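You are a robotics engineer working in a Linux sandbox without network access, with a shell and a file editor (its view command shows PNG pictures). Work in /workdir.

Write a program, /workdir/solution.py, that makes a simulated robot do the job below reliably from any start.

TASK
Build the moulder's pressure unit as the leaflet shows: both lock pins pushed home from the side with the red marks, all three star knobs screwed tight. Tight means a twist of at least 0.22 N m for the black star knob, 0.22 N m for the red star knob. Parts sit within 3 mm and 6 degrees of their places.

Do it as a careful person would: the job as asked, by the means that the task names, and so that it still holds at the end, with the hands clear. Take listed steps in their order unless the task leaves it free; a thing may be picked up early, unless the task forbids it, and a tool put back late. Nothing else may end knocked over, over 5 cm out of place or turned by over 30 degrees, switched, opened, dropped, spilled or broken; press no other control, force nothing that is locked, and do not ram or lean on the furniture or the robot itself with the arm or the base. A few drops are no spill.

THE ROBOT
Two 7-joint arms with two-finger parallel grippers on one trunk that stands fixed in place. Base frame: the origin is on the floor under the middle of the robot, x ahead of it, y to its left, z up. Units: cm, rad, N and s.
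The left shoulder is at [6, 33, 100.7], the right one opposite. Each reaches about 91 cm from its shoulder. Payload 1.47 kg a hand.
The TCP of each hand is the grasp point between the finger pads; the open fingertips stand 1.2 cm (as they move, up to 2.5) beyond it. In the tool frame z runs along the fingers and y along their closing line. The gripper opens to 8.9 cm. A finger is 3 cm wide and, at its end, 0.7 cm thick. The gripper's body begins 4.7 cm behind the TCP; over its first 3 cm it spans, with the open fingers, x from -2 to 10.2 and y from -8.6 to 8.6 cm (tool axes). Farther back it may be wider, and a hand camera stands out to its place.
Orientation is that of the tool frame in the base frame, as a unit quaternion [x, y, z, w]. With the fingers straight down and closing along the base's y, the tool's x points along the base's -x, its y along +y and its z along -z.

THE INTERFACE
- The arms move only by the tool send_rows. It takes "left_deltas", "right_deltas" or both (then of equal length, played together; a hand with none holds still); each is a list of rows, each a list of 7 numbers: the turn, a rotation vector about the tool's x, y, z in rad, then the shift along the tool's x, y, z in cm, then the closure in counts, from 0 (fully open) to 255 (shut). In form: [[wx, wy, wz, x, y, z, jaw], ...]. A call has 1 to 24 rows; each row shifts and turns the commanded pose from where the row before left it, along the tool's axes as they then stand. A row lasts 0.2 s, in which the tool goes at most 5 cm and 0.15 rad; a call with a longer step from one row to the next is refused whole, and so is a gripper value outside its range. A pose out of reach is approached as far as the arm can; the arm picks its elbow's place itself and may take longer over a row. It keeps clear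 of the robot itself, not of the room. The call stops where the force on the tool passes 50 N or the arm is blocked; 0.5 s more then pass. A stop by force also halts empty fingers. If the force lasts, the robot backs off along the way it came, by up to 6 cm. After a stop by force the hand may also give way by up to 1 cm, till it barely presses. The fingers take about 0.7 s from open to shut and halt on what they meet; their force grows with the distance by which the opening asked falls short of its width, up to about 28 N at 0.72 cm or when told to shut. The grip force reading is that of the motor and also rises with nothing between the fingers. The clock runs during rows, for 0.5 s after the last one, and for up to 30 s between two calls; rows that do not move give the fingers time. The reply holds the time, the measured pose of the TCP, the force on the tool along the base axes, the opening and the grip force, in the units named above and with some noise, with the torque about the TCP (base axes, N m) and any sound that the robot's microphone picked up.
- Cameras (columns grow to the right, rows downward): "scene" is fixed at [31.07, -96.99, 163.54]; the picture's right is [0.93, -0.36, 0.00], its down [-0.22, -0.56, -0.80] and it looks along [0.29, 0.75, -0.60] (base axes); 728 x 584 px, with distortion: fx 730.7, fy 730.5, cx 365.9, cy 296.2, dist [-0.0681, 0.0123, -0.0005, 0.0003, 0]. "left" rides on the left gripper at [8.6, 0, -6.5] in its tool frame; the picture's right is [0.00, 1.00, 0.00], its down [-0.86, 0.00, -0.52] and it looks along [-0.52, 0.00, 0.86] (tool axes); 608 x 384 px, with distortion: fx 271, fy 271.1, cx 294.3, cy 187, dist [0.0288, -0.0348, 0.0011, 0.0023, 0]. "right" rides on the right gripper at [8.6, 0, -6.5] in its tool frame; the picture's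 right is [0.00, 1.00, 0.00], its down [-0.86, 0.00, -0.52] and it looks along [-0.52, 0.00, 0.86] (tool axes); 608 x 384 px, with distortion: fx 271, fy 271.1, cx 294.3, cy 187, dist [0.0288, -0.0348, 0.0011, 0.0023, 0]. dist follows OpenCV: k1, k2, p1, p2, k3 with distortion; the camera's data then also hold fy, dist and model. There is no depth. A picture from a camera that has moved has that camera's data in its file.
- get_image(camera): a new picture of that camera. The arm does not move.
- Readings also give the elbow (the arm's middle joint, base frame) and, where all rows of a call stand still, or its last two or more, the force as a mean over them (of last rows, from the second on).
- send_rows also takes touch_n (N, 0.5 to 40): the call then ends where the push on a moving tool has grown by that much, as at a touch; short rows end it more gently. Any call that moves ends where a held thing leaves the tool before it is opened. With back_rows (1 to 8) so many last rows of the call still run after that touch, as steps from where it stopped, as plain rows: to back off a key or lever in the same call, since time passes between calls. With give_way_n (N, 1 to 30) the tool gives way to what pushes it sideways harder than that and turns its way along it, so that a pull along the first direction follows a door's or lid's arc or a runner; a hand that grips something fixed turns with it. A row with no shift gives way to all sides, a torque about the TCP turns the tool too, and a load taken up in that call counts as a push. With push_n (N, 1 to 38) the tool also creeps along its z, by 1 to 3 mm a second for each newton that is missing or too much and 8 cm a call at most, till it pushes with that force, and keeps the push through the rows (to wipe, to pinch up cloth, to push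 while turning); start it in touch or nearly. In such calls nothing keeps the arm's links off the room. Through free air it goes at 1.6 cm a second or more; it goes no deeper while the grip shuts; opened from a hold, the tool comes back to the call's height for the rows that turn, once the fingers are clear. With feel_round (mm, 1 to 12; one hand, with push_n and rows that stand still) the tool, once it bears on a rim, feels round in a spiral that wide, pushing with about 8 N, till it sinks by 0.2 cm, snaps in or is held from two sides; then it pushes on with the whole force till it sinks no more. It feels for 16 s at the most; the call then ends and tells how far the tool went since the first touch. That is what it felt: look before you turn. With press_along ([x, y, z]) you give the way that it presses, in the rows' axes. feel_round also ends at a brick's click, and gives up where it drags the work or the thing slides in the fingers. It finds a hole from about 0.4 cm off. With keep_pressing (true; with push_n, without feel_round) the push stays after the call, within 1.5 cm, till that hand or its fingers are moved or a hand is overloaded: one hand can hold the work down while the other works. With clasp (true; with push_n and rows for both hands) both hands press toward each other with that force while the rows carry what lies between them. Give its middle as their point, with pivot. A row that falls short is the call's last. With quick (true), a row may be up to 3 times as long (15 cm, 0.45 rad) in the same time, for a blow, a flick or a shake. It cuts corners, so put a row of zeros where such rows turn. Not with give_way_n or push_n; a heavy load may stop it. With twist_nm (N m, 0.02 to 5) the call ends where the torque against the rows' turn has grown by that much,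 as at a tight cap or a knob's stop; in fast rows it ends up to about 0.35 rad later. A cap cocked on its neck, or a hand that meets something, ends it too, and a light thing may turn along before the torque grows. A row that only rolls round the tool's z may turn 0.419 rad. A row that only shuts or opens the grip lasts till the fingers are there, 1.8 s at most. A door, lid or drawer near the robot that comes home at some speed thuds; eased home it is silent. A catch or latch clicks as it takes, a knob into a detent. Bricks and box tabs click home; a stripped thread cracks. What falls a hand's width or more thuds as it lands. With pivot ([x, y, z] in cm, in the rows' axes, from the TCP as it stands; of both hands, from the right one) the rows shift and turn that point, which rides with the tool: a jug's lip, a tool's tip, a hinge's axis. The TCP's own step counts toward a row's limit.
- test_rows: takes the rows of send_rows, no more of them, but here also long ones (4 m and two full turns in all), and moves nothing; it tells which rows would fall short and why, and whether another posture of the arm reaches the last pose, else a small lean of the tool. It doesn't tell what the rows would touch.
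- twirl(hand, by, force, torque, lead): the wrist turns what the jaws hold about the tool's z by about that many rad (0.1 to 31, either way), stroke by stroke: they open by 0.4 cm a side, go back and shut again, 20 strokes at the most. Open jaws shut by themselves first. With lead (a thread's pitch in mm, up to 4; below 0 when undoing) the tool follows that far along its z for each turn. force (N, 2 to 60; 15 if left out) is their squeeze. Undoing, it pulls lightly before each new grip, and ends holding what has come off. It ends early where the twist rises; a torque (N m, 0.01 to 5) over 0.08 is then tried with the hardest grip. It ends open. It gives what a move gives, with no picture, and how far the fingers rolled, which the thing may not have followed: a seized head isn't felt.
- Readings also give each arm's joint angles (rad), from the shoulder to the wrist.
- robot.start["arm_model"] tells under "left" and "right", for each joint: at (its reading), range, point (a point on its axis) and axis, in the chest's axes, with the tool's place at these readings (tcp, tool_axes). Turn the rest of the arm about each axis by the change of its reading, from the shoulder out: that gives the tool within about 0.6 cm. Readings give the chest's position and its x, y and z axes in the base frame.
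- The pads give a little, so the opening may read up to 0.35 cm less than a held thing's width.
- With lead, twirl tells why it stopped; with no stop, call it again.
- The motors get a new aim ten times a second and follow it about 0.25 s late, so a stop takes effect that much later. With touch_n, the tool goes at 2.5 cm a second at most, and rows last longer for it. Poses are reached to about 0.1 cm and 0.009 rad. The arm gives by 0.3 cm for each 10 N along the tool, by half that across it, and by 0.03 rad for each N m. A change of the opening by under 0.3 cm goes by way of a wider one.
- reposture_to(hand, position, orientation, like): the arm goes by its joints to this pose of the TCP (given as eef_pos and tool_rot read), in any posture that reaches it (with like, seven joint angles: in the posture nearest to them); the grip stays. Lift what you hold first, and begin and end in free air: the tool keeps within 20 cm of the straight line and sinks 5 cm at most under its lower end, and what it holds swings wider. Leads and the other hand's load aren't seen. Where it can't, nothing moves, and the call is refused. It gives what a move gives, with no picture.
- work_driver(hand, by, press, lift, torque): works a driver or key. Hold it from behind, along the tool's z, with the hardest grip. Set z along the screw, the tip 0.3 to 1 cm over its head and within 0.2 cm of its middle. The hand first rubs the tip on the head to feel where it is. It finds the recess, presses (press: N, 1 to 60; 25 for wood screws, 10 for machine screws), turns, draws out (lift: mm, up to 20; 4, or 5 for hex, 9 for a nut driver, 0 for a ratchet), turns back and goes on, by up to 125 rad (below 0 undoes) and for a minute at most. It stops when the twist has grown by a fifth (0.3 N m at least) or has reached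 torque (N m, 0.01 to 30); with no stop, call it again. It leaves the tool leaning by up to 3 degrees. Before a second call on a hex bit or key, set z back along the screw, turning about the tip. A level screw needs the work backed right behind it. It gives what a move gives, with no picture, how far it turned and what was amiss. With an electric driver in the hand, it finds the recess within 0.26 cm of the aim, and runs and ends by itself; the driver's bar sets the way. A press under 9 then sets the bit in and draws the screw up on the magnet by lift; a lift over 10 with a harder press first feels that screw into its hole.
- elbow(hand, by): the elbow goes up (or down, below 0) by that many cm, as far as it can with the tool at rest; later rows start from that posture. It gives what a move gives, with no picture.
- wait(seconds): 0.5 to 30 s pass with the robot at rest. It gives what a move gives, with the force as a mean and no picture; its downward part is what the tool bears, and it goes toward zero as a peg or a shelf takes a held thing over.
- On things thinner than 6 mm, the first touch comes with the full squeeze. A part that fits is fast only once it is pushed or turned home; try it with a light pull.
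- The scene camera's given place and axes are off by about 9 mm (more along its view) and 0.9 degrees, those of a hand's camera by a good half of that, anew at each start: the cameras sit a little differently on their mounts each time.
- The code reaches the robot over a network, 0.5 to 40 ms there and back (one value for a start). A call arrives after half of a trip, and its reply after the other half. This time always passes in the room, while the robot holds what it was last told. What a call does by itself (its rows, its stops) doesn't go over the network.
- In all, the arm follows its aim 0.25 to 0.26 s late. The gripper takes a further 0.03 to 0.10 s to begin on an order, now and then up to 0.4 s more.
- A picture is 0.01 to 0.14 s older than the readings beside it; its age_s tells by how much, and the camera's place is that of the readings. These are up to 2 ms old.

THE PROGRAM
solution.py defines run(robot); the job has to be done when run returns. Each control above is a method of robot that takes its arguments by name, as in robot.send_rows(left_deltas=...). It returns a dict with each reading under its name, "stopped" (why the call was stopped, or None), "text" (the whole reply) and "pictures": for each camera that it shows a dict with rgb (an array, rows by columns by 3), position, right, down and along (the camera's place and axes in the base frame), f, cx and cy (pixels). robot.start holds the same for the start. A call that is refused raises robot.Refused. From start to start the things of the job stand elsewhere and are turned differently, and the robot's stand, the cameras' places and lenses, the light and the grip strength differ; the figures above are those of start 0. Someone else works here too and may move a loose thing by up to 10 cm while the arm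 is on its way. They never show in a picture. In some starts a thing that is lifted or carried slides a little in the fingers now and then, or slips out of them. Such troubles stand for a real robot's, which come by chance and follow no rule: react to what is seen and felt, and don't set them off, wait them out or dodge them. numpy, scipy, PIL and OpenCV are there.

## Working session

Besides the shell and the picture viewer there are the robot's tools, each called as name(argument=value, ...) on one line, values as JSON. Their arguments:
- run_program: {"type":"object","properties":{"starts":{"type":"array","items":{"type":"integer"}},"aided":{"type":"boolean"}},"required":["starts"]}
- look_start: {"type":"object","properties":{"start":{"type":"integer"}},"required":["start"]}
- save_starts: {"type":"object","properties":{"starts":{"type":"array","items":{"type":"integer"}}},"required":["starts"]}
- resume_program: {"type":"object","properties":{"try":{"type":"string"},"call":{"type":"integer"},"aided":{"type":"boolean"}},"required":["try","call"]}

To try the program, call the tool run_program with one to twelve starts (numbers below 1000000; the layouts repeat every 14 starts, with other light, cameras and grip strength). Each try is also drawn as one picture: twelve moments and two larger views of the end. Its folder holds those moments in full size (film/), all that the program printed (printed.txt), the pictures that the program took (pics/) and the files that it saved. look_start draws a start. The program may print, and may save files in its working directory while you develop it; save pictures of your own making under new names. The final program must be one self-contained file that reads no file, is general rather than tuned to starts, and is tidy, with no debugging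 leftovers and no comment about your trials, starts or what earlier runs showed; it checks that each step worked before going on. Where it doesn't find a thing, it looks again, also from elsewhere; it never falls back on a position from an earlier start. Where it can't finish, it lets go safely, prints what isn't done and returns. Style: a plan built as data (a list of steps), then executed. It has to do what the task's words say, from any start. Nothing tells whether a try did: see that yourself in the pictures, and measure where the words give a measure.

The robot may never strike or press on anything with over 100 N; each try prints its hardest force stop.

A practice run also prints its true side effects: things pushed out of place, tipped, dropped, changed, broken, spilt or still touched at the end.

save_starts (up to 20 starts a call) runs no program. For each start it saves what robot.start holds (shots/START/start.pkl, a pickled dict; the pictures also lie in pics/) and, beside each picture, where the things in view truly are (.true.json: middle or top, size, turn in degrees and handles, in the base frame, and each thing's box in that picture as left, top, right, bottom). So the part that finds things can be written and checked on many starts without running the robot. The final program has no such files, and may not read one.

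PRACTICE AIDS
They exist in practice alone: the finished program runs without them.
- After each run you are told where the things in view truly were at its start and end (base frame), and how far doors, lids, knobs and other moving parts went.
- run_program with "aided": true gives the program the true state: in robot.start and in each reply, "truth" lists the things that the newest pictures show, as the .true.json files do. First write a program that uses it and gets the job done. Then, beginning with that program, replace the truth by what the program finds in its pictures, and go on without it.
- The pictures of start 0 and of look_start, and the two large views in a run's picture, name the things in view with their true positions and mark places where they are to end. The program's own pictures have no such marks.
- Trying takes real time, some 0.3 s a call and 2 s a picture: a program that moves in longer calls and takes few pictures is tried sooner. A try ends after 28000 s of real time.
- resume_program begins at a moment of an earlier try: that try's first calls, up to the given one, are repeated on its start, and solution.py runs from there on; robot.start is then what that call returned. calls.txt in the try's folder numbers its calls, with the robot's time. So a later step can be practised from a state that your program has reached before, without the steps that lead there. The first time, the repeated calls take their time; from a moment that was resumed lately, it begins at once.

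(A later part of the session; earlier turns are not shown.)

```bash
cd /workdir && cat src/a_geom.py src/b_shape.py src/c_parts.py
```

```text
import itertools
from dataclasses import dataclass, field

import cv2
import numpy as np
from scipy import ndimage
from scipy.spatial.transform import Rotation

# ---------------------------------------------------------------- geometry

X, Y, Z = np.eye(3)


def unit(v):
    v = np.asarray(v, float)
    return v / np.maximum(np.linalg.norm(v, axis=-1, keepdims=True), 1e-12)


def pose(position=(0, 0, 0), rotation=None):
    T = np.eye(4)
    T[:3, 3] = position
    if rotation is not None:
        T[:3, :3] = rotation
    return T


def shift(x=0.0, y=0.0, z=0.0):
    return pose((x, y, z))


def rotation(vector):
    return Rotation.from_rotvec(vector).as_matrix()


def turn(axis, degrees):
    return pose(rotation=rotation(unit(axis) * np.radians(degrees)))


def rotation_vector(R):
    return Rotation.from_matrix(R).as_rotvec()


def inverse(T):
    out = np.zeros_like(T)
    out[..., :3, :3] = np.swapaxes(T[..., :3, :3], -1, -2)
    out[..., :3, 3] = -np.einsum("...ij,...j->...i", out[..., :3, :3], T[..., :3, 3])
    out[..., 3, 3] = 1
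    return out


def apply(T, points):
    return np.asarray(points, float) @ T[:3, :3].T + T[:3, 3]


def moved(T, offset):
    return pose(offset) @ T


def nudge(step):
    """The pose of a small step: a rotation vector, then a shift."""
    return pose(step[3:], rotation(step[:3]))


def step_of(T):
    return np.r_[rotation_vector(T[:3, :3]), T[:3, 3]]


def frame(position, z, y):
    """The pose with the given z axis whose y axis is nearest to y."""
    z = unit(z)
    x = unit(np.cross(y, z))
    return pose(position, np.column_stack([x, np.cross(z, x), z]))


def angle_between(a, b):
    return np.degrees(np.arccos(np.clip(np.sum(unit(a) * unit(b), axis=-1), -1, 1)))


def heading(degrees):
    return np.array([np.cos(np.radians(degrees)), np.sin(np.radians(degrees)), 0.0])


def yaw_of(T):
    return np.degrees(np.arctan2(T[1, 0], T[0, 0]))


def gap(A, B):
    """Distance (cm) and angle (degrees) between two poses."""
    step = step_of(inverse(A) @ B)
    return np.linalg.norm(step[3:]), np.degrees(np.linalg.norm(step[:3]))


def blend(A, B, share):
    R = A[:3, :3] @ rotation(share * rotation_vector(A[:3, :3].T @ B[:3, :3]))
    return pose(A[:3, 3] + share * (B[:3, 3] - A[:3, 3]), R)


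def skew(v):
    return np.cross(np.eye(3), v)


# ---------------------------------------------------------------- shapes


class Shape:
    """A rigid thing made of boxes and upright cylinders, with the edges that a picture shows of it."""

    def __init__(self, spacing=0.4):
        self.spacing = spacing
        self.centres, self.halves = np.zeros((0, 3)), np.zeros((0, 3))
        self.round = np.zeros(0, bool)
        self.colours, self.brush = [], None
        self.edge_points, self.edge_ways = np.zeros((0, 3)), np.zeros((0, 3))
        self.edge_trust = np.zeros(0)
        self.barrels = []

    def count(self, length):
        return max(2, int(length / self.spacing + 0.513))

    def paint(self, colour):
        self.brush = colour
        return self

    def solid(self, size, z0, z1, at=(0, 0), is_round=False):
        self.centres = np.vstack([self.centres, [*at, (z0 + z1) / 2]])
        self.halves = np.vstack([self.halves, [size[0] / 2, size[1] / 2, (z1 - z0) / 2]])
        self.round = np.append(self.round, is_round)
        self.colours.append(self.brush)
        self.low, self.high = (self.centres - self.halves).min(0), (self.centres + self.halves).max(0)
        self.middle, self.radius = (self.low + self.high) / 2, np.linalg.norm(self.high - self.low) / 2
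        return self

    def edge(self, points, ways, trust):
        if trust:
            self.edge_points = np.vstack([self.edge_points, points])
            self.edge_ways = np.vstack([self.edge_ways, np.broadcast_to(unit(ways), points.shape)])
            self.edge_trust = np.r_[self.edge_trust, np.full(len(points), trust)]
        return self

    def line(self, a, b, trust=1.0):
        a, b = np.array(a, float), np.array(b, float)
        n = self.count(np.linalg.norm(b - a))
        return self.edge(a + np.outer((np.arange(n) + 1) / (n + 1), b - a), b - a, trust)

    def outline(self, size, z, at=(0, 0), trust=1.0):
        corners = np.array([[1, 1], [-1, 1], [-1, -1], [1, -1]]) * np.array(size) / 2 + at
        for a, b in zip(corners, np.roll(corners, 1, axis=0)):
            self.line([*a, z], [*b, z], trust)
        return self

    def ring(self, diameter, z, at=(0, 0), trust=1.0, lobes=0, depth=0.0):
        n = max(16, self.count(np.pi * diameter)) if not lobes else 8 * lobes

        def point(a):
            radius = diameter / 2 - depth * (1 - np.cos(lobes * a)) / 2
            return np.column_stack([at[0] + radius * np.cos(a), at[1] + radius * np.sin(a), np.full(n, z)])

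        angles = np.arange(n) * 2 * np.pi / n
        return self.edge(point(angles), point(angles + 0.01) - point(angles - 0.01), trust)

    def box(self, size, z0, z1, at=(0, 0), trust=(0.5, 1.0, 1.0)):
        """trust: how clearly its lower, upright and upper edges show."""
        self.solid(size, z0, z1, at)
        self.outline(size, z0, at, trust[0]).outline(size, z1, at, trust[2])
        for signs in itertools.product((-0.5, 0.5), repeat=2):
            corner = np.array(at) + np.array(signs) * size
            self.line([*corner, z0], [*corner, z1], trust[1])
        return self

    def cylinder(self, diameter, z0, z1, at=(0, 0), trust=(0.5, 1.0, 1.0)):
        self.solid((diameter, diameter), z0, z1, at, True)
        self.ring(diameter, z0, at, trust[0]).ring(diameter, z1, at, trust[2])
        if trust[1]:
            self.barrels.append((np.array(at, float), diameter / 2, z0, z1, trust[1]))
        return self

    def edges_from(self, eye):
        """Points, ways and trust of all edges, with the outlines of round solids as seen from eye."""
        points, ways, trust = [self.edge_points], [self.edge_ways], [self.edge_trust]
        for at, radius, z0, z1, weight in self.barrels:
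            offset = eye[:2] - at
            distance = np.linalg.norm(offset)
            if distance > 1.05 * radius:
                n = self.count(z1 - z0)
                heights = z0 + (z1 - z0) * (np.arange(n) + 1) / (n + 1)
                for side in (-1, 1):
                    a = np.arctan2(offset[1], offset[0]) + side * np.arccos(radius / distance)
                    points.append(np.column_stack([np.tile(at + radius * np.array([np.cos(a), np.sin(a)]), (n, 1)), heights]))
                    ways.append(np.tile(Z, (n, 1)))
                    trust.append(np.full(n, weight))
        return np.vstack(points), np.vstack(ways), np.concatenate(trust)

    def entry(self, eye, targets, grow=0.0):
        """For each solid and each ray from eye (0) to a target (1): where the ray enters, or infinity."""
        ray = (targets - eye)[None]
        ray = np.where(np.abs(ray) < 1e-9, 1e-9, ray)
        start = (eye - self.centres)[:, None]
        half = np.maximum(self.halves + grow, 1e-3)[:, None]
        a, b = (-half - start) / ray, (half - start) / ray
        near, far = np.minimum(a, b).max(-1), np.maximum(a, b).min(-1)
        if self.round.any():
            flat, base = ray[..., :2], start[self.round][..., :2]
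            aa, bb = (flat ** 2).sum(-1), (flat * base).sum(-1)
            square = bb ** 2 - aa * ((base ** 2).sum(-1) - half[self.round][..., 0] ** 2)
            root = np.sqrt(np.maximum(square, 0))
            near[self.round] = np.where(square > 0, np.maximum(near[self.round], (-bb - root) / aa), np.inf)
            far[self.round] = np.minimum(far[self.round], (root - bb) / aa)
        return np.where((near < far) & (near > 0), near, np.inf)

    def hides(self, eye, targets, grow=0.0):
        return (self.entry(eye, targets, grow) < 1).any(0)

    def distance(self, points):
        """Signed distance of points (..., 3) from the shape."""
        nearest = np.full(points.shape[:-1], np.inf)
        for centre, half, is_round in zip(self.centres, self.halves, self.round):
            d = np.abs(points - centre)
            if is_round:
                d = np.stack([np.hypot(d[..., 0], d[..., 1]) - half[0], d[..., 2] - half[2]], -1)
            else:
                d = d - half
            nearest = np.minimum(nearest, np.sqrt((np.maximum(d, 0) ** 2).sum(-1)) + np.minimum(d.max(-1), 0))
        return nearest

    def skin(self, spacing):
        """Points all over the shape's surface."""
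        found = []
        for centre, half, is_round in zip(self.centres, self.halves, self.round):
            grid = np.stack(np.meshgrid(*[np.linspace(-1, 1, int(2 * h / spacing) + 2) for h in half]), -1).reshape(-1, 3)
            grid = grid[np.abs(grid).max(1) == 1]
            if is_round:
                grid[:, :2] = unit(grid[:, :2]) * np.abs(grid[:, :2]).max(1, keepdims=True)
            found.append(centre + grid * half)
        found = np.vstack(found)
        return found[self.distance(found) > -0.02]

# ---------------------------------------------------------------- the parts (cm, origin under their middle)

TABLE_TOP, BOARD_TOP = 74.0, 75.0
BED_TOP, SOCKET_TOP, SOCKET_FACE, SOCKET_X, PIN_HEIGHT = 1.3, 4.0, 1.75, 10.0, 2.65
DOWEL_X, DOWEL_Y, DOWEL_TOP = 5.95, 4.5, 2.8
SHOULDER, UPRIGHT_TOP = 7.5, 10.5
PLATE_HEIGHT, BOSS_TOP, PLATE_TOP = 2.9, 3.55, 8.4
PIN_HEAD, PIN_LENGTH = 1.23, 5.4
BAR_THICKNESS, WASHER_THICKNESS = 1.0, 0.5
KNOB_HUB, KNOB_TOP, KNOB_LEAD_IN, KNOB_THREAD = 1.35, 2.6, 0.75, 0.75


def board_shape():
    s = Shape(1.5).paint("blue").box((80, 33), -1, 0, trust=(0, 0, 1))
    for x in (19.0, 25.5):
        s.solid((3.0, 3.8), 0, 1.0, (x, -10))
    for x in (31.5, 36.5):
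        s.solid((1.3, 3.0), 0, 1.2, (x, -8))
    for x in (20.0, 26.5):
        s.solid((1.6, 1.6), 0, 0.7, (x, 11), True).solid((0.6, 0.6), 0, 1.3, (x, 11), True)
    for x in (-6.0, 6.0):
        s.solid((0.8, 4.0), 0, 1.0, (x, 12))
    return s


def pad_shape():
    return Shape(0.5).paint("beige").box((9.97, 15.05), 0, 1.48, trust=(0, 0, 1.5))


def bed_shape():
    s = pad_shape().paint("grey").solid((24, 14.97), 0, BED_TOP)
    for side in (-1, 1):
        corners = [(5 * side, -7.485), (12 * side, -7.485), (12 * side, 7.485), (5 * side, 7.485)]
        for a, b in zip(corners, corners[1:]):
            s.line((*a, BED_TOP), (*b, BED_TOP), 0.4)
        s.paint("red").box((3.42, 1.79), 1.0, 1.34, (9.52 * side, -6.14), (0, 0, 1.5))
        s.paint(None).box((2.69, 2 * SOCKET_FACE), BED_TOP, SOCKET_TOP, (SOCKET_X * side, 0), (0.3, 0.5, 0.5))
        for y in (-DOWEL_Y, DOWEL_Y):
            s.cylinder(0.68, BED_TOP, DOWEL_TOP, (DOWEL_X * side, y), (0, 0.5, 0))
    return s


def upright_shape():
    s = Shape().paint("steel").cylinder(0.8, SHOULDER, UPRIGHT_TOP, trust=(0, 0.7, 0.3))
    return s.paint("slate").box((1.8, 2.6), 0, SHOULDER, trust=(0.3, 1, 1))


def pin_shape():
    s = Shape(0.25).paint("orange").cylinder(1.4, 0, PIN_HEAD, trust=(1, 1, 1))
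    return s.paint("steel").cylinder(0.56, PIN_HEAD, PIN_LENGTH - 0.1, trust=(0, 0.7, 0.3))


def guide_shape():
    s = Shape().paint("green").box((1.6, 13), 0, 2.18)
    for y, z in itertools.product((-DOWEL_Y, DOWEL_Y), (0, 2.18)):
        s.ring(0.82, z, (0, y))
    return s


def plate_shape():
    s = Shape().paint("white").box((13.6, 11), 0.66, 1.75, trust=(1, 1, 1)).box((10.3, 11), 0, 0.66, trust=(0.5, 0.5, 0))
    s.paint(None).cylinder(4.5, 1.7, 1.84, trust=(0, 0, 1)).cylinder(2.37, 1.75, BOSS_TOP, trust=(0, 0.7, 0.5))
    return s.cylinder(0.75, BOSS_TOP, PLATE_TOP, trust=(0, 0.7, 0.3))


def sleeve_shape():
    return Shape(0.25).paint("brass").cylinder(1.8, 0, 2.28, trust=(0.8, 1, 0.8)).ring(0.84, 0, trust=0.5).ring(0.84, 2.28, trust=0.5)


def bar_shape():
    s = Shape(0.5).paint("silver").box((24, 3.23), 0, BAR_THICKNESS)
    for x, z in itertools.product((-SOCKET_X, 0, SOCKET_X), (0, BAR_THICKNESS)):
        s.ring(0.88, z, (x, 0))
    return s


def washer_shape():
    return Shape(0.25).paint("white").cylinder(2.6, 0, WASHER_THICKNESS).ring(0.87, 0).ring(0.87, WASHER_THICKNESS)


def knob_shape(colour):
    s = Shape(0.25).paint(colour).solid((3.4, 3.4), KNOB_HUB, KNOB_TOP, is_round=True)
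    for lobe in range(7):
        s.cylinder(0.9, KNOB_HUB, KNOB_TOP, 1.69 * heading(lobe * 360 / 7)[:2], (0, 0.5, 0))
    s.ring(4.3, KNOB_TOP, lobes=7, depth=0.42).ring(4.3, KNOB_HUB, trust=0.6, lobes=7, depth=0.42)
    s.cylinder(2.0, 0, KNOB_HUB, trust=(0.7, 0.7, 0)).ring(1.3, 0, trust=1.5)
    return s.paint("steel").cylinder(1.6, KNOB_TOP - 0.1, 2.75, trust=(0, 0, 1.5))


@dataclass(eq=False)
class Kind:
    """A kind of thing: its shape, and the ways it can lie as (tilt, lift above the ground, yaws that look alike)."""
    name: str
    shape: Shape
    count: int
    rests: list
    spins: tuple = (0,)

    def __post_init__(self):
        self.colour = self.shape.colours[0]
        self.skin = self.shape.skin(0.6 if self.shape.radius < 20 else 4.0)


FLAT, OVER = np.eye(4), turn(Y, 180)
KNOB_RESTS = [(FLAT, 0, 1), (OVER, 0, 1), (turn(Y, 51), 0.15, 360), (turn(Y, 90), 0, 360)]
BOARD = Kind("board", board_shape(), 1, [(FLAT, 0, 180)])
PAD = Kind("pad", pad_shape(), 1, [(FLAT, 0, 180)])
BED = Kind("bed", bed_shape(), 1, [(FLAT, 0, 360)])
UPRIGHT = Kind("upright", upright_shape(), 2, [(FLAT, 0, 180), (turn(Y, 90), 0, 360), (turn(X, 90), 0, 360)])
PIN = Kind("lock pin", pin_shape(), 2, [(turn(Y, 90), 0.6, 360), (turn(Y, 96), 0, 360), (FLAT, 0, 1)])
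GUIDE = Kind("side guide", guide_shape(), 2, [(FLAT, 0, 180), (turn(Y, 90), 0, 180)])
PLATE = Kind("pressure plate", plate_shape(), 1, [(FLAT, 0, 180)])
SLEEVE = Kind("gap sleeve", sleeve_shape(), 1, [(FLAT, 0, 1), (turn(Y, 90), 0, 180)])
BAR = Kind("bridge bar", bar_shape(), 1, [(FLAT, 1.0, 180), (FLAT, 0, 180)])
WASHER = Kind("washer", washer_shape(), 2, [(FLAT, 0.7, 1), (FLAT, 0, 1)])
BLACK_KNOB = Kind("black star knob", knob_shape("black"), 2, KNOB_RESTS, (0, 17, 34))
RED_KNOB = Kind("red star knob", knob_shape("red"), 1, KNOB_RESTS, (0, 17, 34))
```

```bash
cd /workdir && cat src/d_arm.py src/e_vision.py
```

```text
# ---------------------------------------------------------------- arms

FULL_OPENING = 8.9
SHUT = 255


class Trouble(Exception):
    """A step did not go as meant."""


def tip_reach(opening):
    """How far the fingertips stand beyond the TCP."""
    return np.sqrt(5.5 ** 2 - (np.minimum(opening, FULL_OPENING) / 2 - 0.9) ** 2) - 3.0


def jaw_for(opening):
    return float(np.interp(opening, [0, 0.57, 1.18, 2.61, 4.67, 6.78, FULL_OPENING], [SHUT, 240, 220, 180, 120, 60, 0]))


def finger_shape(opening):
    """The fingers and their links, in the tool's frame."""
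    s, tip, half = Shape(), tip_reach(opening), opening / 2
    knee_y, knee_z = np.interp(opening, [0, FULL_OPENING], [6.1, 8.7]), np.interp(opening, [0, FULL_OPENING], [-4.9, -7.8])
    spans = [(3.0, half, half + 0.75, tip), (3.0, half, half + 1.6, tip - 1.7)]
    for share in (0.33, 0.66, 1.0):
        spans.append((3.6, half, half + 1.6 + share * (knee_y - half - 1.6), tip - 3.6 + share * (knee_z - tip + 4.6)))
    for (width, inner, outer, end), side in itertools.product(spans, (-1, 1)):
        s.solid((width, outer - inner), end - 3.5, end, (0, side * (inner + outer) / 2))
    return s


def leaning(position, towards, tilt):
    """A tool pose with the camera towards a heading and the fingers leaning that way from straight down."""
    a = np.radians(tilt)
    return frame(position, np.sin(a) * heading(towards) - np.cos(a) * Z, heading(towards - 90))


class Link:
    """The robot together with its latest readings."""

    def __init__(self, robot):
        self.robot = robot
        self.readings = dict(robot.start)

    def call(self, control, **arguments):
        try:
            reply = getattr(self.robot, control)(**arguments)
        except self.robot.Refused as refusal:
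            raise Trouble(f"{control} was refused: {refusal}") from refusal
        self.readings.update(reply)
        return reply


class Arm:
    def __init__(self, link, side):
        self.link, self.side = link, side
        self.sign = 1 if side == "left" else -1
        model, chest = link.readings["arm_model"][side], np.array(link.readings["chest position"])
        self.zero = np.array(model["at"])
        self.low, self.high = (np.array(model["range"]) + [0.12, -0.12]).T
        self.low[3] = 0.55
        self.points, self.axes = np.array(model["point"]) + chest, unit(model["axis"])
        self.home = pose(np.array(model["tcp"]) + chest, Rotation.from_matrix(np.array(model["tool_axes"]).T).as_matrix())
        self.shoulder = self.points[0]
        self.aim = self.tool
        self.jaw = jaw_for(self.opening)
        self.camera = Body(None, CAMERA, self)
        self.board_colours = []
        self.held = None

    def reading(self, name):
        return np.array(self.link.readings[f"{self.side}_{name}"], float)

    @property
    def tool(self):
        return pose(self.reading("eef_pos"), Rotation.from_quat(self.reading("tool_rot")).as_matrix())

    @property
    def opening(self):
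        return float(self.reading("opening"))

    @property
    def joints(self):
        return self.reading("joint angles")

    def pose_in(self, view=None):
        return view.tool if view is not None and view.arm is self else self.tool

    def bearing(self, position):
        return np.degrees(np.arctan2(position[1] - self.shoulder[1], position[0] - self.shoulder[0]))

    def forward(self, joints):
        """Tool poses, and the points and axes of the joints, for rows of joint angles."""
        change = np.atleast_2d(joints) - self.zero
        T = np.tile(np.eye(4), (len(change), 1, 1))
        points, axes = np.empty((2, len(change), 7, 3))
        for j, (point, axis) in enumerate(zip(self.points, self.axes)):
            points[:, j], axes[:, j] = T[:, :3, :3] @ point + T[:, :3, 3], T[:, :3, :3] @ axis
            K, angle = skew(axis), change[:, j, None, None]
            T[:, :3, :3] = T[:, :3, :3] @ (np.eye(3) + np.sin(angle) * K + (1 - np.cos(angle)) * K @ K)
            T[:, :3, 3] = points[:, j] - T[:, :3, :3] @ point
        return T @ self.home, points, axes

    def solve(self, tools):
        """Joint angles, with the elbow up, for tool poses; and whether each pose is reached."""
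        tools = np.reshape(tools, (-1, 4, 4))
        wrist = tools[:, :3, 3] - 12 * tools[:, :3, 2] - self.shoulder
        joints = np.tile([0, 0.4, 0, 1.4, 0, 1.3, 0], (len(tools), 1))
        joints[:, 0] = np.arctan2(wrist[:, 1], wrist[:, 0]) * self.axes[0, 2]
        T, _, axes = self.forward(joints)
        swing = unit(np.cross(tools[:, :3, 2], T[:, :3, 2])) * np.radians(angle_between(tools[:, :3, 2], T[:, :3, 2]))[:, None]
        wanted = Rotation.from_rotvec(swing).apply(tools[:, :3, 0])
        joints[:, 6] = np.arctan2((np.cross(T[:, :3, 0], wanted) * axes[:, 6]).sum(1), (T[:, :3, 0] * wanted).sum(1))
        miss, busy = np.zeros(len(tools)), np.arange(len(tools))
        for _ in range(30):
            joints = np.clip(joints, self.low, self.high)
            T, points, axes = self.forward(joints[busy])
            error = np.hstack([20 * rotation_vector(tools[busy, :3, :3] @ T[:, :3, :3].transpose(0, 2, 1)),
                               tools[busy, :3, 3] - T[:, :3, 3]])
            J = np.concatenate([20 * axes, np.cross(axes, T[:, None, :3, 3] - points)], 2)
            step = (J @ np.linalg.solve(J.transpose(0, 2, 1) @ J + 3 * np.eye(6), error[..., None]))[..., 0]
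            joints[busy] += step / np.maximum(1, np.abs(step).max(1, keepdims=True) / 0.4)
            miss[busy] = np.linalg.norm(error, axis=1)
            busy = busy[miss[busy] > 0.02]
            if not len(busy):
                break
        return np.clip(joints, self.low, self.high), miss < 0.05

    def send(self, steps, **options):
        """Play rows made of these steps; returns why the robot stopped early, or None."""
        for first in range(0, len(steps), 24):
            batch = steps[first:first + 24]
            reply = self.link.call("send_rows", **{f"{self.side}_deltas": [[*map(float, step), self.jaw] for step in batch]}, **options)
            for step in batch:
                self.aim = self.aim @ nudge(step)
            if reply["stopped"] or gap(self.aim, self.tool)[0] > 1.5:
                self.aim = self.tool
                return reply["stopped"] or "the hand fell short"
        return None

    def follow(self, *targets, pace=3.0, **options):
        """Go along straight lines through the targets, by pace cm a row."""
        steps, here = [], self.aim
        for target in targets:
            distance, angle = gap(here, target)
            count = int(max(1, np.ceil(distance / pace), np.ceil(angle / 7.5)))
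            way = [blend(here, target, k / count) for k in range(count + 1)]
            steps += [step_of(inverse(a) @ b) for a, b in zip(way, way[1:])]
            here = target
        return self.send(steps, **options)

    def move(self, *targets, **options):
        stopped = self.follow(*targets, **options)
        if stopped:
            raise Trouble(f"the {self.side} hand was stopped: {stopped}")

    def settle(self, target, tries=2):
        """Take out what the joints leave of the way to the target."""
        for _ in range(tries):
            distance, angle = gap(self.tool, target)
            if distance < 0.05 and angle < 0.25:
                break
            self.move(self.aim @ inverse(self.tool) @ target)

    def swing(self, target, joints):
        """Go by the joints to the target, in the given posture."""
        reply = self.link.call("reposture_to", hand=self.side, position=target[:3, 3].tolist(), like=joints.tolist(),
                               orientation=Rotation.from_matrix(target[:3, :3]).as_quat().tolist())
        self.aim = self.tool if reply["stopped"] else target
        if reply["stopped"] or gap(self.tool, target)[0] > 1.5:
            raise Trouble(f"the {self.side} arm did not get through: {reply['stopped']}")

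    def set_opening(self, opening):
        self.jaw = jaw_for(opening)
        self.send([np.zeros(6)])

# ---------------------------------------------------------------- seeing

CAMERA = frame((8.6, 0, -6.46), (-0.516, 0, 0.8565), (-1, 0, 0))

# Bounds of log(red / green), log(blue / green) and log(brightness), with the board scaled to BOARD_RGB.
BOARD_RGB = np.array([73.0, 100.0, 135.0])
COLOURS = {
    "blue": [(-0.36, -0.23), (0.24, 0.34), (4.0, 5.0)],
    "wood": [(0.12, 0.26), (-0.42, -0.2), (4.1, 5.2)],
    "beige": [(-0.01, 0.06), (-0.11, -0.06), (5.0, 5.4)],
    "grey": [(-0.08, 0.0), (0.01, 0.08), (4.4, 4.95)],
    "white": [(-0.05, 0.03), (-0.03, 0.03), (5.2, 6.0)],
    "silver": [(-0.13, -0.01), (0.03, 0.16), (4.75, 5.5)],
    "slate": [(-0.2, 0.0), (0.02, 0.2), (4.1, 5.1)],
    "steel": [(-0.08, 0.05), (-0.04, 0.07), (4.7, 6.0)],
    "black": [(-0.12, 0.08), (-0.06, 0.14), (2.0, 4.45)],
    "green": [(-1.5, -0.35), (-0.8, -0.15), (3.0, 5.2)],
    "red": [(0.5, 2.0), (-0.25, 0.2), (3.4, 5.1)],
    "orange": [(0.38, 0.7), (-1.6, -0.42), (3.9, 5.1)],
    "brass": [(-0.15, 0.38), (-2.0, -0.47), (3.0, 5.4)],
}


class Body:
    """A thing with a pose, in the room or on the body or hand that carries it."""

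    def __init__(self, kind, local, parent=None):
        self.kind, self.local, self.parent = kind, local, parent

    def pose_in(self, view=None):
        return self.local if self.parent is None else self.parent.pose_in(view) @ self.local

    def rides_on(self, other):
        return self is other or isinstance(self.parent, Body) and self.parent.rides_on(other)

    def attach(self, parent):
        place = self.pose_in()
        self.parent, self.local = parent, place if parent is None else inverse(parent.pose_in()) @ place

    def slack(self, degrees, cm, about=None):
        """How far the pose may be off: turns about and shifts along the axes of a frame (else the room's)."""
        place = self.pose_in()
        T = inverse(place) @ (pose(place[:3, 3]) if about is None else about)
        R = T[:3, :3]
        return np.block([[R, np.zeros((3, 3))], [skew(T[:3, 3]) @ R, R]]) * np.r_[np.radians(degrees), cm]


def passing(shape, T, eye, ways):
    """The rays from eye that come near a shape at pose T."""
    offset = apply(T, shape.middle) - eye
    return np.flatnonzero(offset @ offset - (ways @ offset) ** 2 < (shape.radius + 0.2) ** 2)


class View:
    """A picture from a hand's camera, with the lens's distortion taken out."""

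    def __init__(self, picture, arm):
        self.arm = arm
        axes = Rotation.from_matrix(np.column_stack([picture["right"], picture["down"], picture["along"]])).as_matrix()
        self.tool = pose(picture["position"], axes) @ inverse(CAMERA)
        self.focal = np.array([picture["f"], picture.get("fy", picture["f"])])
        self.centre = np.array([picture["cx"], picture["cy"]])
        self.size = np.array(picture["rgb"].shape[1::-1])
        matrix = np.vstack([np.column_stack([np.diag(self.focal), self.centre]), Z])
        maps = cv2.initUndistortRectifyMap(matrix, np.array(picture.get("dist", np.zeros(5)), float), None, matrix,
                                           tuple(map(int, self.size)), cv2.CV_32FC1)
        smooth = cv2.GaussianBlur(picture["rgb"].astype(np.float32), (0, 0), 0.6)
        self.image = np.maximum(cv2.remap(smooth, *maps, cv2.INTER_LANCZOS4, borderMode=cv2.BORDER_REPLICATE), 0)
        self.fingers = finger_shape(arm.opening)
        self.maps = {}
        coarse = self.image[::4, ::4].reshape(-1, 3)
        bluish = coarse[(coarse[:, 2] > 1.3 * coarse[:, 0]) & (coarse[:, 2] > 1.12 * coarse[:, 1]) & (coarse[:, 2] > 60)]
        if len(bluish) > 0.08 * len(coarse):
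            arm.board_colours.append(np.median(bluish, axis=0))

    @property
    def camera(self):
        return self.arm.camera.pose_in(self)

    def project(self, points, border=0):
        """Pixels and depths of points (n, 3) in the room, and which of them lie in the picture."""
        back = inverse(self.camera)
        seen = back[:3, :3] @ points.T + back[:3, 3:]
        column, row = pixels = seen[:2] / np.maximum(seen[2], 0.1) * self.focal[:, None] + self.centre[:, None]
        inside = (np.minimum(column, row) >= border) & (column <= self.size[0] - 1 - border) & (row <= self.size[1] - 1 - border)
        return pixels.T, seen[2], inside & (seen[2] > 2)

    def likeness(self, colour):
        """For each pixel, from 0 to 1: how well it has the colour."""
        if not self.maps:
            gain = BOARD_RGB / np.median(self.arm.board_colours or [BOARD_RGB], axis=0)
            red, green, blue = cv2.split(np.log(self.image * gain.astype(np.float32) + 8))
            self.maps[None] = red - green, blue - green, (red + green + blue) / 3
        if colour not in self.maps:
            self.maps[colour] = np.exp(-sum(((np.clip(value, *bounds) - value) / soft) ** 2 for value, bounds, soft
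                                            in zip(self.maps[None], COLOURS[colour], (0.04, 0.04, 0.15))))
        return self.maps[colour]

    def meet(self, targets, bodies, own=None):
        """Where the ray to each target (1) first meets the fingers or the bodies, or infinity."""
        eye = self.camera[:3, 3]
        first, ways = np.full(len(targets), np.inf), unit(targets - eye)
        things = [(self.fingers, self.tool, 0.1)] + [(b.kind.shape, b.pose_in(self), -0.03 if b is own else 0.06) for b in bodies]
        for shape, T, grow in things:
            near = passing(shape, T, eye, ways)
            if len(near):
                back = inverse(T)
                first[near] = np.minimum(first[near], shape.entry(apply(back, eye), apply(back, targets[near]), grow).min(0))
        return first

    def depths(self, bodies):
        """For every fourth pixel: the depth of the fingers or the bodies."""
        grid = np.stack(np.meshgrid(*[np.arange(1.5, n + 1.5, 4) for n in self.size]), -1)
        flat = (grid.reshape(-1, 2) - self.centre) / self.focal
        return self.meet(apply(self.camera, np.column_stack([flat, np.ones(len(flat))])), bodies).reshape(grid.shape[:2])

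    def edges(self, body, bodies):
        """The body's edges that show: points in the room, pixels, normals in the picture, trust, and the
        change of each edge's place (pixels along its normal) with a shift of its point."""
        T, camera = body.pose_in(self), self.camera
        points, ways, trust = body.kind.shape.edges_from(apply(inverse(T), camera[:3, 3]))
        points, ways = apply(T, points), ways @ T[:3, :3].T
        pixels, depth, keep = self.project(points, 5)
        keep[keep] = self.meet(points[keep], {body, *bodies}, body) > 1
        pixels, depth = pixels[keep], depth[keep]
        flow = (camera[:3, :2] * self.focal - camera[:3, 2:3] * (pixels - self.centre)[:, None]) / depth[:, None, None]
        normals = unit(np.einsum("ni,nij->nj", ways[keep], flow))[:, ::-1] * [-1, 1]
        return points[keep], pixels, normals, trust[keep], np.einsum("nij,nj->ni", flow, normals)

    def contrast(self, pixels, normals, reach):
        """The strength of edges across each normal, every half pixel out to reach on both sides."""
        steps = np.arange(-reach - 1, reach + 1.1, 0.5)
        line = pixels[:, None] + steps[:, None] * normals[:, None]
        along = (normals[:, ::-1] * [1, -1])[:, None]
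        colours = sum(cv2.remap(self.image, (line + k * along).astype(np.float32), None, cv2.INTER_CUBIC,
                                borderMode=cv2.BORDER_REPLICATE) for k in (-1, 0, 1)) / 3
        return np.linalg.norm(colours[:, 2:] - colours[:, :-2], axis=-1)


def nearest_edges(contrast, reach):
    """Offset (pixels) and strength of the likeliest edge in each row of contrast."""
    steps = np.arange(-reach, reach + 0.1, 0.5)
    before, here, after = contrast[:, :-2], contrast[:, 1:-1], contrast[:, 2:]
    merit = (here >= after) * (here > before) * np.sqrt(here) * np.exp(-(steps / reach) ** 2)
    pick = np.arange(len(merit)), merit.argmax(1)
    offsets = steps[pick[1]] + 0.25 * (before[pick] - after[pick]) / np.minimum(before[pick] - 2 * here[pick] + after[pick], -1e-6)
    found = merit.max(1) > 0
    return np.where(found, offsets, reach), here[pick] * found


def best_jump(J, trust, contrast, reach, state):
    """The step, tried at random, that brings the most edges onto contrast."""
    merit = ndimage.gaussian_filter1d(contrast / (contrast + 20), 1.0, axis=1)
    merit -= merit.mean(1, keepdims=True)
    merit[:, [0, -1]] = 0
    spread = np.linalg.cholesky(np.linalg.inv(np.eye(len(state)) + 8 * J.T @ J / (len(J) * reach ** 2)))
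    random, best = np.random.default_rng(0), np.zeros(len(state))
    for size in (1.0, 0.7, 0.4, 0.2):
        trials = best + size * random.normal(size=(300, len(state))) @ spread.T
        trials[0] = best
        columns = np.clip(np.rint(2 * (trials @ J.T + reach) + 1).astype(int), 0, merit.shape[1] - 1)
        best = trials[np.argmax(merit[np.arange(len(J)), columns] @ trust - 0.5 * ((trials + state) ** 2).sum(1))]
    return best


def fit(views, seen, slacks, bodies=(), jumps=(), reaches=(3, 2, 1.5, 1.5)):
    """Move the bodies (or cameras) in slacks till the edges of the seen bodies lie on those in the views."""
    expected, state = [body.local for body in slacks], np.zeros(6 * len(slacks))
    for stage, reach in enumerate((*jumps, *reaches)):
        rows, trusts, contrasts = [], [], []
        for view, body in itertools.product(views, seen):
            points, pixels, normals, trust, gradient = view.edges(body, bodies)
            if len(points) < 5:
                continue
            J = np.zeros((len(points), len(state)))
            for k, (free, slack) in enumerate(slacks.items()):
                sign = body.rides_on(free) - (free is view.arm.camera)
                if sign:
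                    T = free.pose_in(view)
                    local = gradient @ T[:3, :3]
                    J[:, 6 * k:6 * k + 6] = sign * np.hstack([np.cross(apply(inverse(T), points), local), local]) @ slack
            rows.append(J)
            trusts.append(trust)
            contrasts.append(view.contrast(pixels, normals, reach))
        if not rows:
            return
        J, trust, contrast = np.vstack(rows), np.concatenate(trusts), np.vstack(contrasts)
        if stage < len(jumps):
            state += best_jump(J, trust, contrast, reach, state)
        else:
            offsets, strength = nearest_edges(contrast, reach)
            weights = trust ** 2 * np.clip((strength - 3) / 15, 0, 1) / (1 + (offsets / (0.6 * reach)) ** 2) ** 2
            state += np.linalg.solve(J.T @ (J * weights[:, None]) + np.eye(len(state)), J.T @ (weights * offsets) - state)
        for k, (free, slack) in enumerate(slacks.items()):
            free.local = expected[k] @ nudge(slack @ state[6 * k:6 * k + 6])


def edge_support(views, body, bodies):
    """The share of the body's edges that the views confirm, and the share of all its edges that they show."""
    confirmed = shown = most = 0.0
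    for view in views:
        _, pixels, normals, trust, _ = view.edges(body, bodies)
        if len(trust) >= 5:
            offsets, strength = nearest_edges(view.contrast(pixels, normals, 2), 2)
            confirmed += trust ** 2 @ (np.clip(strength / 12, 0, 1) * np.exp(-offsets ** 2))
            shown += trust @ trust
            most = max(most, trust @ trust)
    return confirmed / max(shown, 1e-6), most / (body.kind.shape.edge_trust ** 2).sum()


def spread_out(points, count):
    """So many of the points, each as far as can be from those before it."""
    picked, apart = [], np.linalg.norm(points - points.mean(0), axis=1)
    for _ in range(count):
        picked.append(points[apart.argmax()])
        distance = np.linalg.norm(points - picked[-1], axis=1)
        apart = distance if len(picked) == 1 else np.minimum(apart, distance)
    return np.array(picked)


class Probes:
    """Points in a thing that show its colours from above, and points round it that do not."""

    def __init__(self, shape, up):
        random = np.random.default_rng(0)
        above = frame(shape.middle, up, up[[1, 2, 0]] * [1, -1, 1] + 0.01)
        eyes = apply(above, [[24, 0, 60], [-24, 0, 60], [0, 24, 60], [0, -24, 60]])
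        margin = 0.3 + 0.025 * shape.radius
        colours, self.groups = np.array(shape.colours), []
        for colour in dict.fromkeys(c for c in shape.colours if c):
            pick = random.choice(np.flatnonzero(colours == colour), 800)
            points = shape.centres[pick] + np.maximum(shape.halves[pick] - 0.6 * margin, 0.05) * random.uniform(-1, 1, (800, 3))
            points = points[shape.distance(points) < -0.6 * np.minimum(margin, shape.halves[pick].min(1))]
            for eye in eyes:
                points = points[colours[shape.entry(eye, points).argmin(0)] == colour]
            if len(points) > 20:
                self.groups.append((colour, spread_out(points, 12 if self.groups else 32), 1.0 if self.groups else 2.0))
        points = shape.middle + ((shape.high - shape.low) / 2 + 1.6 * margin) * random.uniform(-1, 1, (4000, 3))
        points = points[shape.distance(points) < 1.6 * margin]
        self.around = spread_out(points[~shape.hides(shape.middle + 900 * up, points - 20 * up, margin)], 32)

    def rate(self, sights, poses, most=32):
        """How well the colours agree with the thing lying at each of the poses, up to 1."""
        def share(colour, points, **options):
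            return sights.share(colour, points[:most] @ poses[:, :3, :3].transpose(0, 2, 1) + poses[:, None, :3, 3], **options)

        inside = np.average([share(colour, points) for colour, points, _ in self.groups], 0, [weight for *_, weight in self.groups])
        return inside * (1 - 0.8 * share(self.groups[0][0], self.around, on_known=1))


class Sights:
    """Views, with what the known bodies hide in them."""

    def __init__(self, views, bodies):
        self.views, self.depths = views, [view.depths(bodies) for view in views]

    def share(self, colour, points, on_known=0.5):
        """For each row of points (n, m, 3): their mean likeness to the colour (None: to known ground), as far as
        they show. The colour counts less where a known body may be its cause."""
        flat = points.reshape(-1, 3)
        agree, count = np.zeros((2, len(flat)))
        for view, limit in zip(self.views, self.depths):
            pixels, depth, inside = view.project(flat)
            column, row = (pixels[inside] + 0.5).astype(int).T
            known = limit[row // 4, column // 4]
            shown = depth[inside] < np.minimum(known, 45)
            if colour:
                agree[inside] += shown * view.likeness(colour)[row, column] * np.where(known < 45, on_known, 1)
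            else:
                agree[inside] += shown * np.maximum(known < 45, (view.likeness("blue") + view.likeness("wood"))[row, column])
            count[inside] += shown
        agree, count = agree.reshape(points.shape[:2]), count.reshape(points.shape[:2])
        return (agree / np.maximum(count, 1)).sum(1) / np.maximum((count > 0).sum(1), 0.7 * points.shape[1])
```

```bash
cd /workdir && cat src/f_scene.py tmp/dev.py tmp/t1.py tmp/t2.py tmp/t4.py; cat solution.py
```

```text
# ---------------------------------------------------------------- the things on the table

TABLE_AREA = np.array([[48.0, 100.0], [-52.0, 72.0]])
LIKELY, SURE = 0.2, 0.55


class Scene:
    """Where everything is believed to be."""

    def __init__(self):
        self.board = None
        self.bodies = []

    def ground(self, spots, bodies=()):
        """The height of the table, the board or the bodies at each spot (x, y)."""
        points = np.column_stack([spots, np.full(len(spots), TABLE_TOP)])
        if self.board is None:
            return np.full(len(spots), BOARD_TOP)
        on_board = (np.abs(apply(inverse(self.board.local), points)[:, :2]) < BOARD.shape.high[:2]).all(1)
        heights = np.where(on_board, BOARD_TOP, TABLE_TOP)
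        for body in bodies:
            T, shape = body.pose_in(), body.kind.shape
            eye = T[:3, 3] + 1000 * Z
            near, back = passing(shape, T, eye, unit(points - eye)), inverse(T)
            if len(near):
                entry = shape.entry(apply(back, eye), apply(back, points[near])).min(0)
                heights[near] = np.maximum(heights[near], eye[2] + entry * (TABLE_TOP - eye[2]))
        return heights

    def resting_slack(self, body, cm=0.4, degrees=6.0):
        """Slack for a thing at rest; it may lean where the ground under it is not level."""
        under = self.ground(apply(body.local, body.kind.skin)[:, :2], [b for b in self.bodies if b is not body])
        uneven = np.ptp(under) > 0.3
        about = pose(apply(body.local, body.kind.shape.middle))
        return body.slack([5.0 if uneven else 0.7] * 2 + [degrees], [cm, cm, 0.5 if uneven else 0.06], about)

    def guesses(self, kind, rest, probes, sights, area):
        """Spot by spot, the poses of a kind lying in one way that agree best with the colours in the views."""
        shape, (tilt, lift, period) = kind.shape, rest
        narrow, ring = shape.halves[0, :2].min(), np.array([heading(72 * k) for k in range(5)])
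        step = float(np.clip(0.25 * narrow, 0.3, 1.0))
        spots = np.stack(np.meshgrid(*[np.arange(*limits, step) for limits in area]), -1).reshape(-1, 2)
        heights = self.ground(spots, [body for body in self.bodies if body.kind in (BED, PLATE)])
        nearby = np.max([self.ground(spots + 0.3 * shape.radius * way[:2]) for way in ring], 0)
        places = np.vstack([np.column_stack([spots, heights]), np.column_stack([spots, nearby])[nearby > heights]])
        laid = moved(tilt, -apply(tilt, shape.centres[0]) * [1, 1, 0] + (lift - apply(tilt, kind.skin)[:, 2].min()) * Z)
        anchor = apply(laid, shape.centres[0])
        rating = sights.share(kind.colour, places[:, None] + anchor + 0.6 * narrow * ring)
        places, rating = places[rating > 0.3], rating[rating > 0.3]
        wide = np.linalg.norm((apply(laid, kind.skin) - anchor)[:, :2], axis=1).max()
        merit = 0.15 + sights.share(None, places[:, None] + anchor + (wide + 0.8) * ring).clip(0, 0.35)
        order = np.argsort(-rating * merit)[:1200]
        yaws = np.linspace(0, period, int(np.ceil(np.radians(period) * shape.radius / (1.7 * step))), endpoint=False)
        poses, merit = np.tile([turn(Z, yaw) @ laid for yaw in yaws], (len(order), 1, 1)), np.repeat(merit[order], len(yaws))
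        poses[:, :3, 3] += np.repeat(places[order], len(yaws), axis=0)
        for most, keep in ((2, 8000), (8, 2000), (32, 2000)):
            rating = probes.rate(sights, poses, most)
            order = np.argsort(-rating * merit)[:keep]
            poses, rating, merit = poses[order], rating[order], merit[order]
        while len(poses) and rating[0] > 0.25:
            here = np.linalg.norm((poses - poses[0])[:, :2] @ np.r_[shape.centres[0], 1], axis=1) < max(narrow + 0.8, 0.6 * wide)
            rivals, starts = poses[here & (rating > (0.7 if wide < 4 else 0.9) * rating[0])], []
            while len(rivals) and len(starts) < 12:
                starts.append(rivals[0])
                rivals = rivals[wide * np.linalg.norm((rivals - rivals[0])[:, :3, :3], axis=1).max(1) > 0.8]
            yield starts
            poses, rating = poses[~here], rating[~here]

    def best_of(self, kind, starts, probes, sights):
        """The body that fits the views best from any of these poses, and its rating."""
        rivals = [Body(kind, T @ turn(Z, spin)) for T in starts for spin in kind.spins]
        views = closest_views(sights.views, apply(starts[0], kind.shape.middle))
        for most, jump, reaches, keep in ((2, 5 + int(kind.shape.radius), (3,), 3), (4, 4, (3, 2, 1.5, 1.5), 1)):
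            ratings = {}
            for body in rivals:
                fit(views[:most], [body], {body: self.resting_slack(body)}, self.bodies, (jump,), reaches)
                ratings[body] = edge_support(views[:most], body, self.bodies)[0] * np.sqrt(probes.rate(sights, body.local[None])[0])
            rivals = sorted(rivals, key=ratings.get, reverse=True)[:keep]
        return rivals[0], ratings[rivals[0]]

    def search(self, kind, views, area=TABLE_AREA):
        """The likeliest thing of a kind in the views, other than the known bodies, and its rating."""
        sights, best = Sights(views, self.bodies), (None, 0.0)
        for rest in kind.rests:
            probes = Probes(kind.shape, rest[0][2, :3])
            for starts in itertools.islice(self.guesses(kind, rest, probes, sights, area), 3):
                body, rating = self.best_of(kind, starts, probes, sights)
                if rating > best[1] and not any(overlap(body, other) for other in self.bodies):
                    best = body, rating
                if best[1] > SURE:
                    return best
        return best


def overlap(a, b):
    """Whether two bodies are deep in each other."""
    return b.kind.shape.distance(apply(inverse(b.pose_in()) @ a.pose_in(), np.vstack([a.kind.skin, a.kind.shape.centres]))).min() < -0.23


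def closest_views(views, point):
    showing = [view for view in views if view.project(point[None], 10)[2][0] and view.meet(point[None], ())[0] > 1]
    return sorted(showing, key=lambda view: np.linalg.norm(view.camera[:3, 3] - point))
import pickle,sys,glob,time,os
os.environ.setdefault('OMP_NUM_THREADS','1')
for f in sorted(glob.glob('/workdir/src/*.py')): exec(compile(open(f).read(),f,'exec'))
np.set_printoptions(precision=2,suppress=True,linewidth=170)
RUNS={int(r.split('start')[1])%14:r for r in sorted(glob.glob('/workdir/runs/01[34]_start*'))}
START0=pickle.load(open('/workdir/shots/0/start.pkl','rb'))
class FakeRobot:
    start=START0
    class Refused(Exception): pass
def arms():
    link=Link(FakeRobot()); return link,{s:Arm(link,s) for s in('left','right')}
def load(run,link=None,A=None):
    if A is None: link,A=arms()
    P=pickle.load(open(run+'/pics.pkl','rb')); V=[]
    for p in P:
        if p['cam'] not in A: V.append(None); continue
        link.readings[p['cam']+'_opening']=p['open'+p['cam']]
        v=View(p,A[p['cam']]); v.tag=p['tag']; v.p=p; V.append(v)
    truth={}
    for p in P:
        for t in p.get('truth') or []: truth[t['name'],tuple(np.round(t['centre']))]=t
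    return A,V,list(truth.values())
def draw(v,seen,bodies=(),s=2):
    im=cv2.resize(v.p['rgb'][...,::-1],None,fx=s,fy=s,interpolation=cv2.INTER_CUBIC)
    for b in seen:
        for u in v.edges(b,bodies)[1]: cv2.circle(im,tuple(np.round(((u+.5)*s-.5)*16).astype(int)),14,(0,255,255),-1,cv2.LINE_AA,4)
    return im
def sheet(ims,cols=3,out='/workdir/tmp/a.png'):
    ims=list(ims)
    while len(ims)%cols: ims.append(ims[0]*0)
    cv2.imwrite(out,np.vstack([np.hstack(ims[i:i+cols]) for i in range(0,len(ims),cols)]))
NAMES={'moulder bed':BED,'side guide':GUIDE,'bridge upright':UPRIGHT,'lock pin':PIN,'nylon washer':WASHER,'pressure plate':PLATE,'gap sleeve':SLEEVE,'bridge bar':BAR,'black star knob':BLACK_KNOB,'red star knob':RED_KNOB,'blue parts board':BOARD}
def against(body,truth):
    T=body.pose_in(); P=apply(T,body.kind.skin); c=apply(T,body.kind.shape.middle)
    ts=[t for t in truth if NAMES.get(t['name']) is body.kind]
    if not ts: return np.full(3,9.),0,0,0
    t=min(ts,key=lambda t:np.linalg.norm(t['centre']-c)); e=c-t['centre']
    tilt=angle_between(T[:3,2],Z); yaw=(yaw_of(T)-t['yaw']+90)%180-90
    if body.kind in(PIN,SLEEVE,WASHER,BLACK_KNOB,RED_KNOB): yaw=0
    return e,tilt,t['tilt'],yaw
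exec(open('/workdir/tmp/dev.py').read())
from types import SimpleNamespace as NS
pad,bedk=NS(shape=pad_shape()),NS(shape=bed_shape())
M={}
for L,run in sorted(RUNS.items()):
    A,V,truth=load(run); t=[t for t in truth if 'bed' in t['name']][0]
    T0=pose([*t['centre'][:2],75])@turn(Z,t['yaw'])@shift(0,0.1,0)
    for s,a in A.items():
        t0=time.time()
        vs=[v for v in V if v.arm is a and v.tag in('bed','survey') and np.linalg.norm(v.camera[:3,3]-T0[:3,3])<42]
        b=Body(pad,T0@nudge([0,0,0.03,0.4,-0.4,0]))
        fit(vs,[b],{a.camera:a.camera.slack([.7]*3,[.6]*3),b:b.slack([0,0,3],[1,1,0])},reaches=(20,14,8,5,3))
        b.kind=bedk
        fit(vs,[b],{a.camera:a.camera.slack([.7]*3,[.6]*3),b:b.slack([0.1,0.1,3],[1,1,0.3])},reaches=(3,2,1.5,1.5,1.5))
        e=step_of(inverse(CAMERA)@a.camera.local); d=step_of(inverse(T0)@b.local); M[L,s]=a.camera.local
        res=[]
        for v in vs:
            _,px,n,tr,_=v.edges(b,[])
            if len(px)>50: o,g=nearest_edges(v.contrast(px,n,3),3); res.append(np.median(np.abs(o[tr>1])))
        print(L,s[0],len(vs),'mount',np.degrees(e[:3]),e[3:],'bed',np.degrees(d[:3]),d[3:],'res',np.array(res),'%.1fs'%(time.time()-t0))
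pickle.dump(M,open('/workdir/tmp/mounts.pkl','wb'))
exec(open('/workdir/tmp/dev.py').read())
from types import SimpleNamespace as NS
M=pickle.load(open('tmp/mounts.pkl','rb'))
SH={'moulder bed':bed_shape(),'side guide':guide_shape(),'bridge upright':upright_shape(),'lock pin':pin_shape(),'nylon washer':washer_shape(),'pressure plate':plate_shape(),'gap sleeve':sleeve_shape(),'bridge bar':bar_shape(),'black star knob':knob_shape('black'),'red star knob':knob_shape('red'),'blue parts board':board_shape(),'table':Shape().paint('wood').solid((36,104),-1,0)}
def tpose(t):
    n=t['name']; c=t['centre']
    if 'pin' in n: return pose(c)@turn(Z,t['yaw']+90)@turn(Y,90)@shift(0,0,-2.67)
    if t['tilt']: return None
    if 'board' in n: return pose([*c[:2],75])@turn(Z,t['yaw'])
    return pose([*c[:2],t['foot_top_z'][0]])@turn(Z,t['yaw'])@shift(0,0.1*('bed' in n),0)
data={}
for L,run in sorted(RUNS.items()):
    A,V,truth=load(run)
    for s in A: A[s].camera.local=M[L,s]
    B=[(t['name'],tpose(t)) for t in truth if t['name'] in SH]; B=[b for b in B if b[1] is not None]+[('table',shift(69,9.5,74))]
    for vi,v in enumerate(V):
        px=np.stack(np.meshgrid(np.arange(0,608,2),np.arange(0,384,2)),-1); eye=v.camera[:3,3]; tg=eye+100*v.rays(px)
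        best=np.full(len(tg),np.inf); lab=np.full(len(tg),-1); names=[]
        for sh,T,n in [(v.fingers,v.tool,'finger')]+[(SH[n],T,n) for n,T in B]:
            I=inverse(T); o=apply(T,sh.middle)-eye; w=unit(tg-eye); k=np.flatnonzero(o@o-(w@o)**2<sh.radius**2+1)
            if not len(k): continue
            e=sh.entry(apply(I,eye),apply(I,tg[k]),0.1*(n=='finger')); m=e.min(0); j=e.argmin(0); u=m<best[k]
            ids=[]
            for c in sh.colours:
                if (n,c) not in names: names.append((n,c))
                ids.append(names.index((n,c)))
            best[k[u]]=m[u]; lab[k[u]]=np.array(ids)[j[u]]
        lab=lab.reshape(px.shape[:2]); im=v.image[::2,::2]
        for i,n in enumerate(names):
            m=ndimage.binary_erosion(lab==i)&(best.reshape(lab.shape)<0.45)
            if m.sum()>2: data[L,v.arm.side,vi,n]=im[m][np.random.default_rng(0).permutation(m.sum())[:400]]
pickle.dump(data,open('tmp/colours.pkl','wb'))
for L in range(14):
    for s in('left','right'):
        b=np.array([np.median(d,0) for k,d in data.items() if k[:2]==(L,s) and k[3]==('blue parts board','blue')])
        print(L,s[0],np.round(np.median(b,0)),'G per view',np.round(b[:8,1]).astype(int),'sd chroma',np.log(b/b[:,1:2]).std(0)[[0,2]])
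exec(open('/workdir/tmp/dev.py').read())
M=pickle.load(open('tmp/mounts.pkl','rb'))
def find(k):
    F=[]
    for i in range(k.count):
        b,r=S.search(k,vs)
        if r>0.2: b.rating=r; F.append(b); S.bodies.append(b)
    return F
for L in eval(sys.argv[1]):
    A,V,truth=load(RUNS[L])
    for s in A: A[s].camera.local=M[L,s]
    S=Scene(); t=[t for t in truth if 'board' in t['name']][0]; S.board=Body(BOARD,pose([*t['centre'][:2],75])@turn(Z,t['yaw']))
    vs=[v for v in V if v.tag=='survey']; out=[]; T0=time.time()
    for k in (BED,PLATE,BAR,GUIDE,UPRIGHT,PIN,RED_KNOB,BLACK_KNOB,WASHER,SLEEVE):
        t0=time.time(); F=find(k); dt=time.time()-t0
        o=k.name.split()[0][:5]+' '
        if len(F)<k.count: o+='MISSING '
        for b in F:
            e,tl,tt,yw=against(b,truth)
            o+=f"{b.rating:.2f} "
            if np.abs(e).max()>0.2 or abs(tl-tt)>2.5 or abs(yw)>1.5 or b.rating<0.5: o+=f"<e{e} t{tl:.0f}/{tt} y{yw:.1f}> "
        if dt>2.5: o+='%.0fs '%dt
        out.append(o)
    print(L,'%.0fs'%(time.time()-T0),''.join(out),flush=True)
import pickle,time
for f in ('a_geom','d_arm'): exec(open(f'/workdir/src/{f}.py').read())
def run(robot):
    t0=time.time(); link=Link(robot); A={s:Arm(link,s) for s in('left','right')}; pics=[]; seen={}
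    CAM=pose([8.6,0,-6.5],np.column_stack([Y,unit([-.855,0,-.518]),unit([-.518,0,.855])]))
    def snap(a,tag):
        link.call('wait',seconds=0.5)
        r=link.call('get_image',camera=a.side); p=dict(r['pictures'][a.side]); p.update(cam=a.side,tag=tag,truth=r.get('truth'),q=a.joints)
        for g in A: p['T'+g]=A[g].tool; p['open'+g]=A[g].opening
        pics.append(p)
        for t in r['truth']: seen[t['name'],tuple(np.round(np.array(t['centre'])/1.0))]=t
    def go(a,T,tag):
        q,ok=a.solve(T)
        if not ok[0]: print('no ik',tag); return False
        try: a.swing(T,q[0])
        except Trouble as e: print(tag,e); return False
        if tag: snap(a,tag)
        return True
    def at(eye,h,t):
        T=leaning([0,0,0],h,t); return moved(T,np.array(eye)-(T@CAM)[:3,3])
    def on(p,h,t,d):
        T=leaning([0,0,0],h,t); C=T@CAM; return moved(T,np.array(p)-d*C[:3,2]-C[:3,3])
    L,R=A['left'],A['right']; park=lambda a:leaning([42,44*a.sign,104],0,10)
    go(R,park(R),'')
    for a in (L,R):
        ys=(42,14) if a is L else (-30,-6)
        for x,y,t in((57,ys[0],35),(57,ys[1],35),(68,ys[1],45),(68,ys[0],45)): go(a,at([x,y,107],0,t),'survey')
        bed=np.array([t for t in seen.values() if 'bed' in t['name']][0]['centre']); bed[2]=76.4
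        b=a.bearing(bed)
        for h,t in((-65,35),(0,52),(65,35),(0,12)):
            for d in (27,29,32):
                if go(a,on(bed,b+h,t,d),'bed'): break
        for t in list(seen.values()):
            c=np.array(t['centre'])
            if any(n in t['name'] for n in('knob','sleeve','guide','plate')) and (c[1]>10)==(a is L):
                r=np.hypot(*(c-a.shoulder)[:2])
                if t['tilt'] or 'sleeve' in t['name'] or r>78:
                    go(a,on(c,a.bearing(c),45 if r>68 else 30,21 if r>68 else 25),'close '+t['name'])
        go(a,park(a),'')
    pickle.dump(pics,open('pics.pkl','wb')); print('real',time.time()-t0,len(pics))
```

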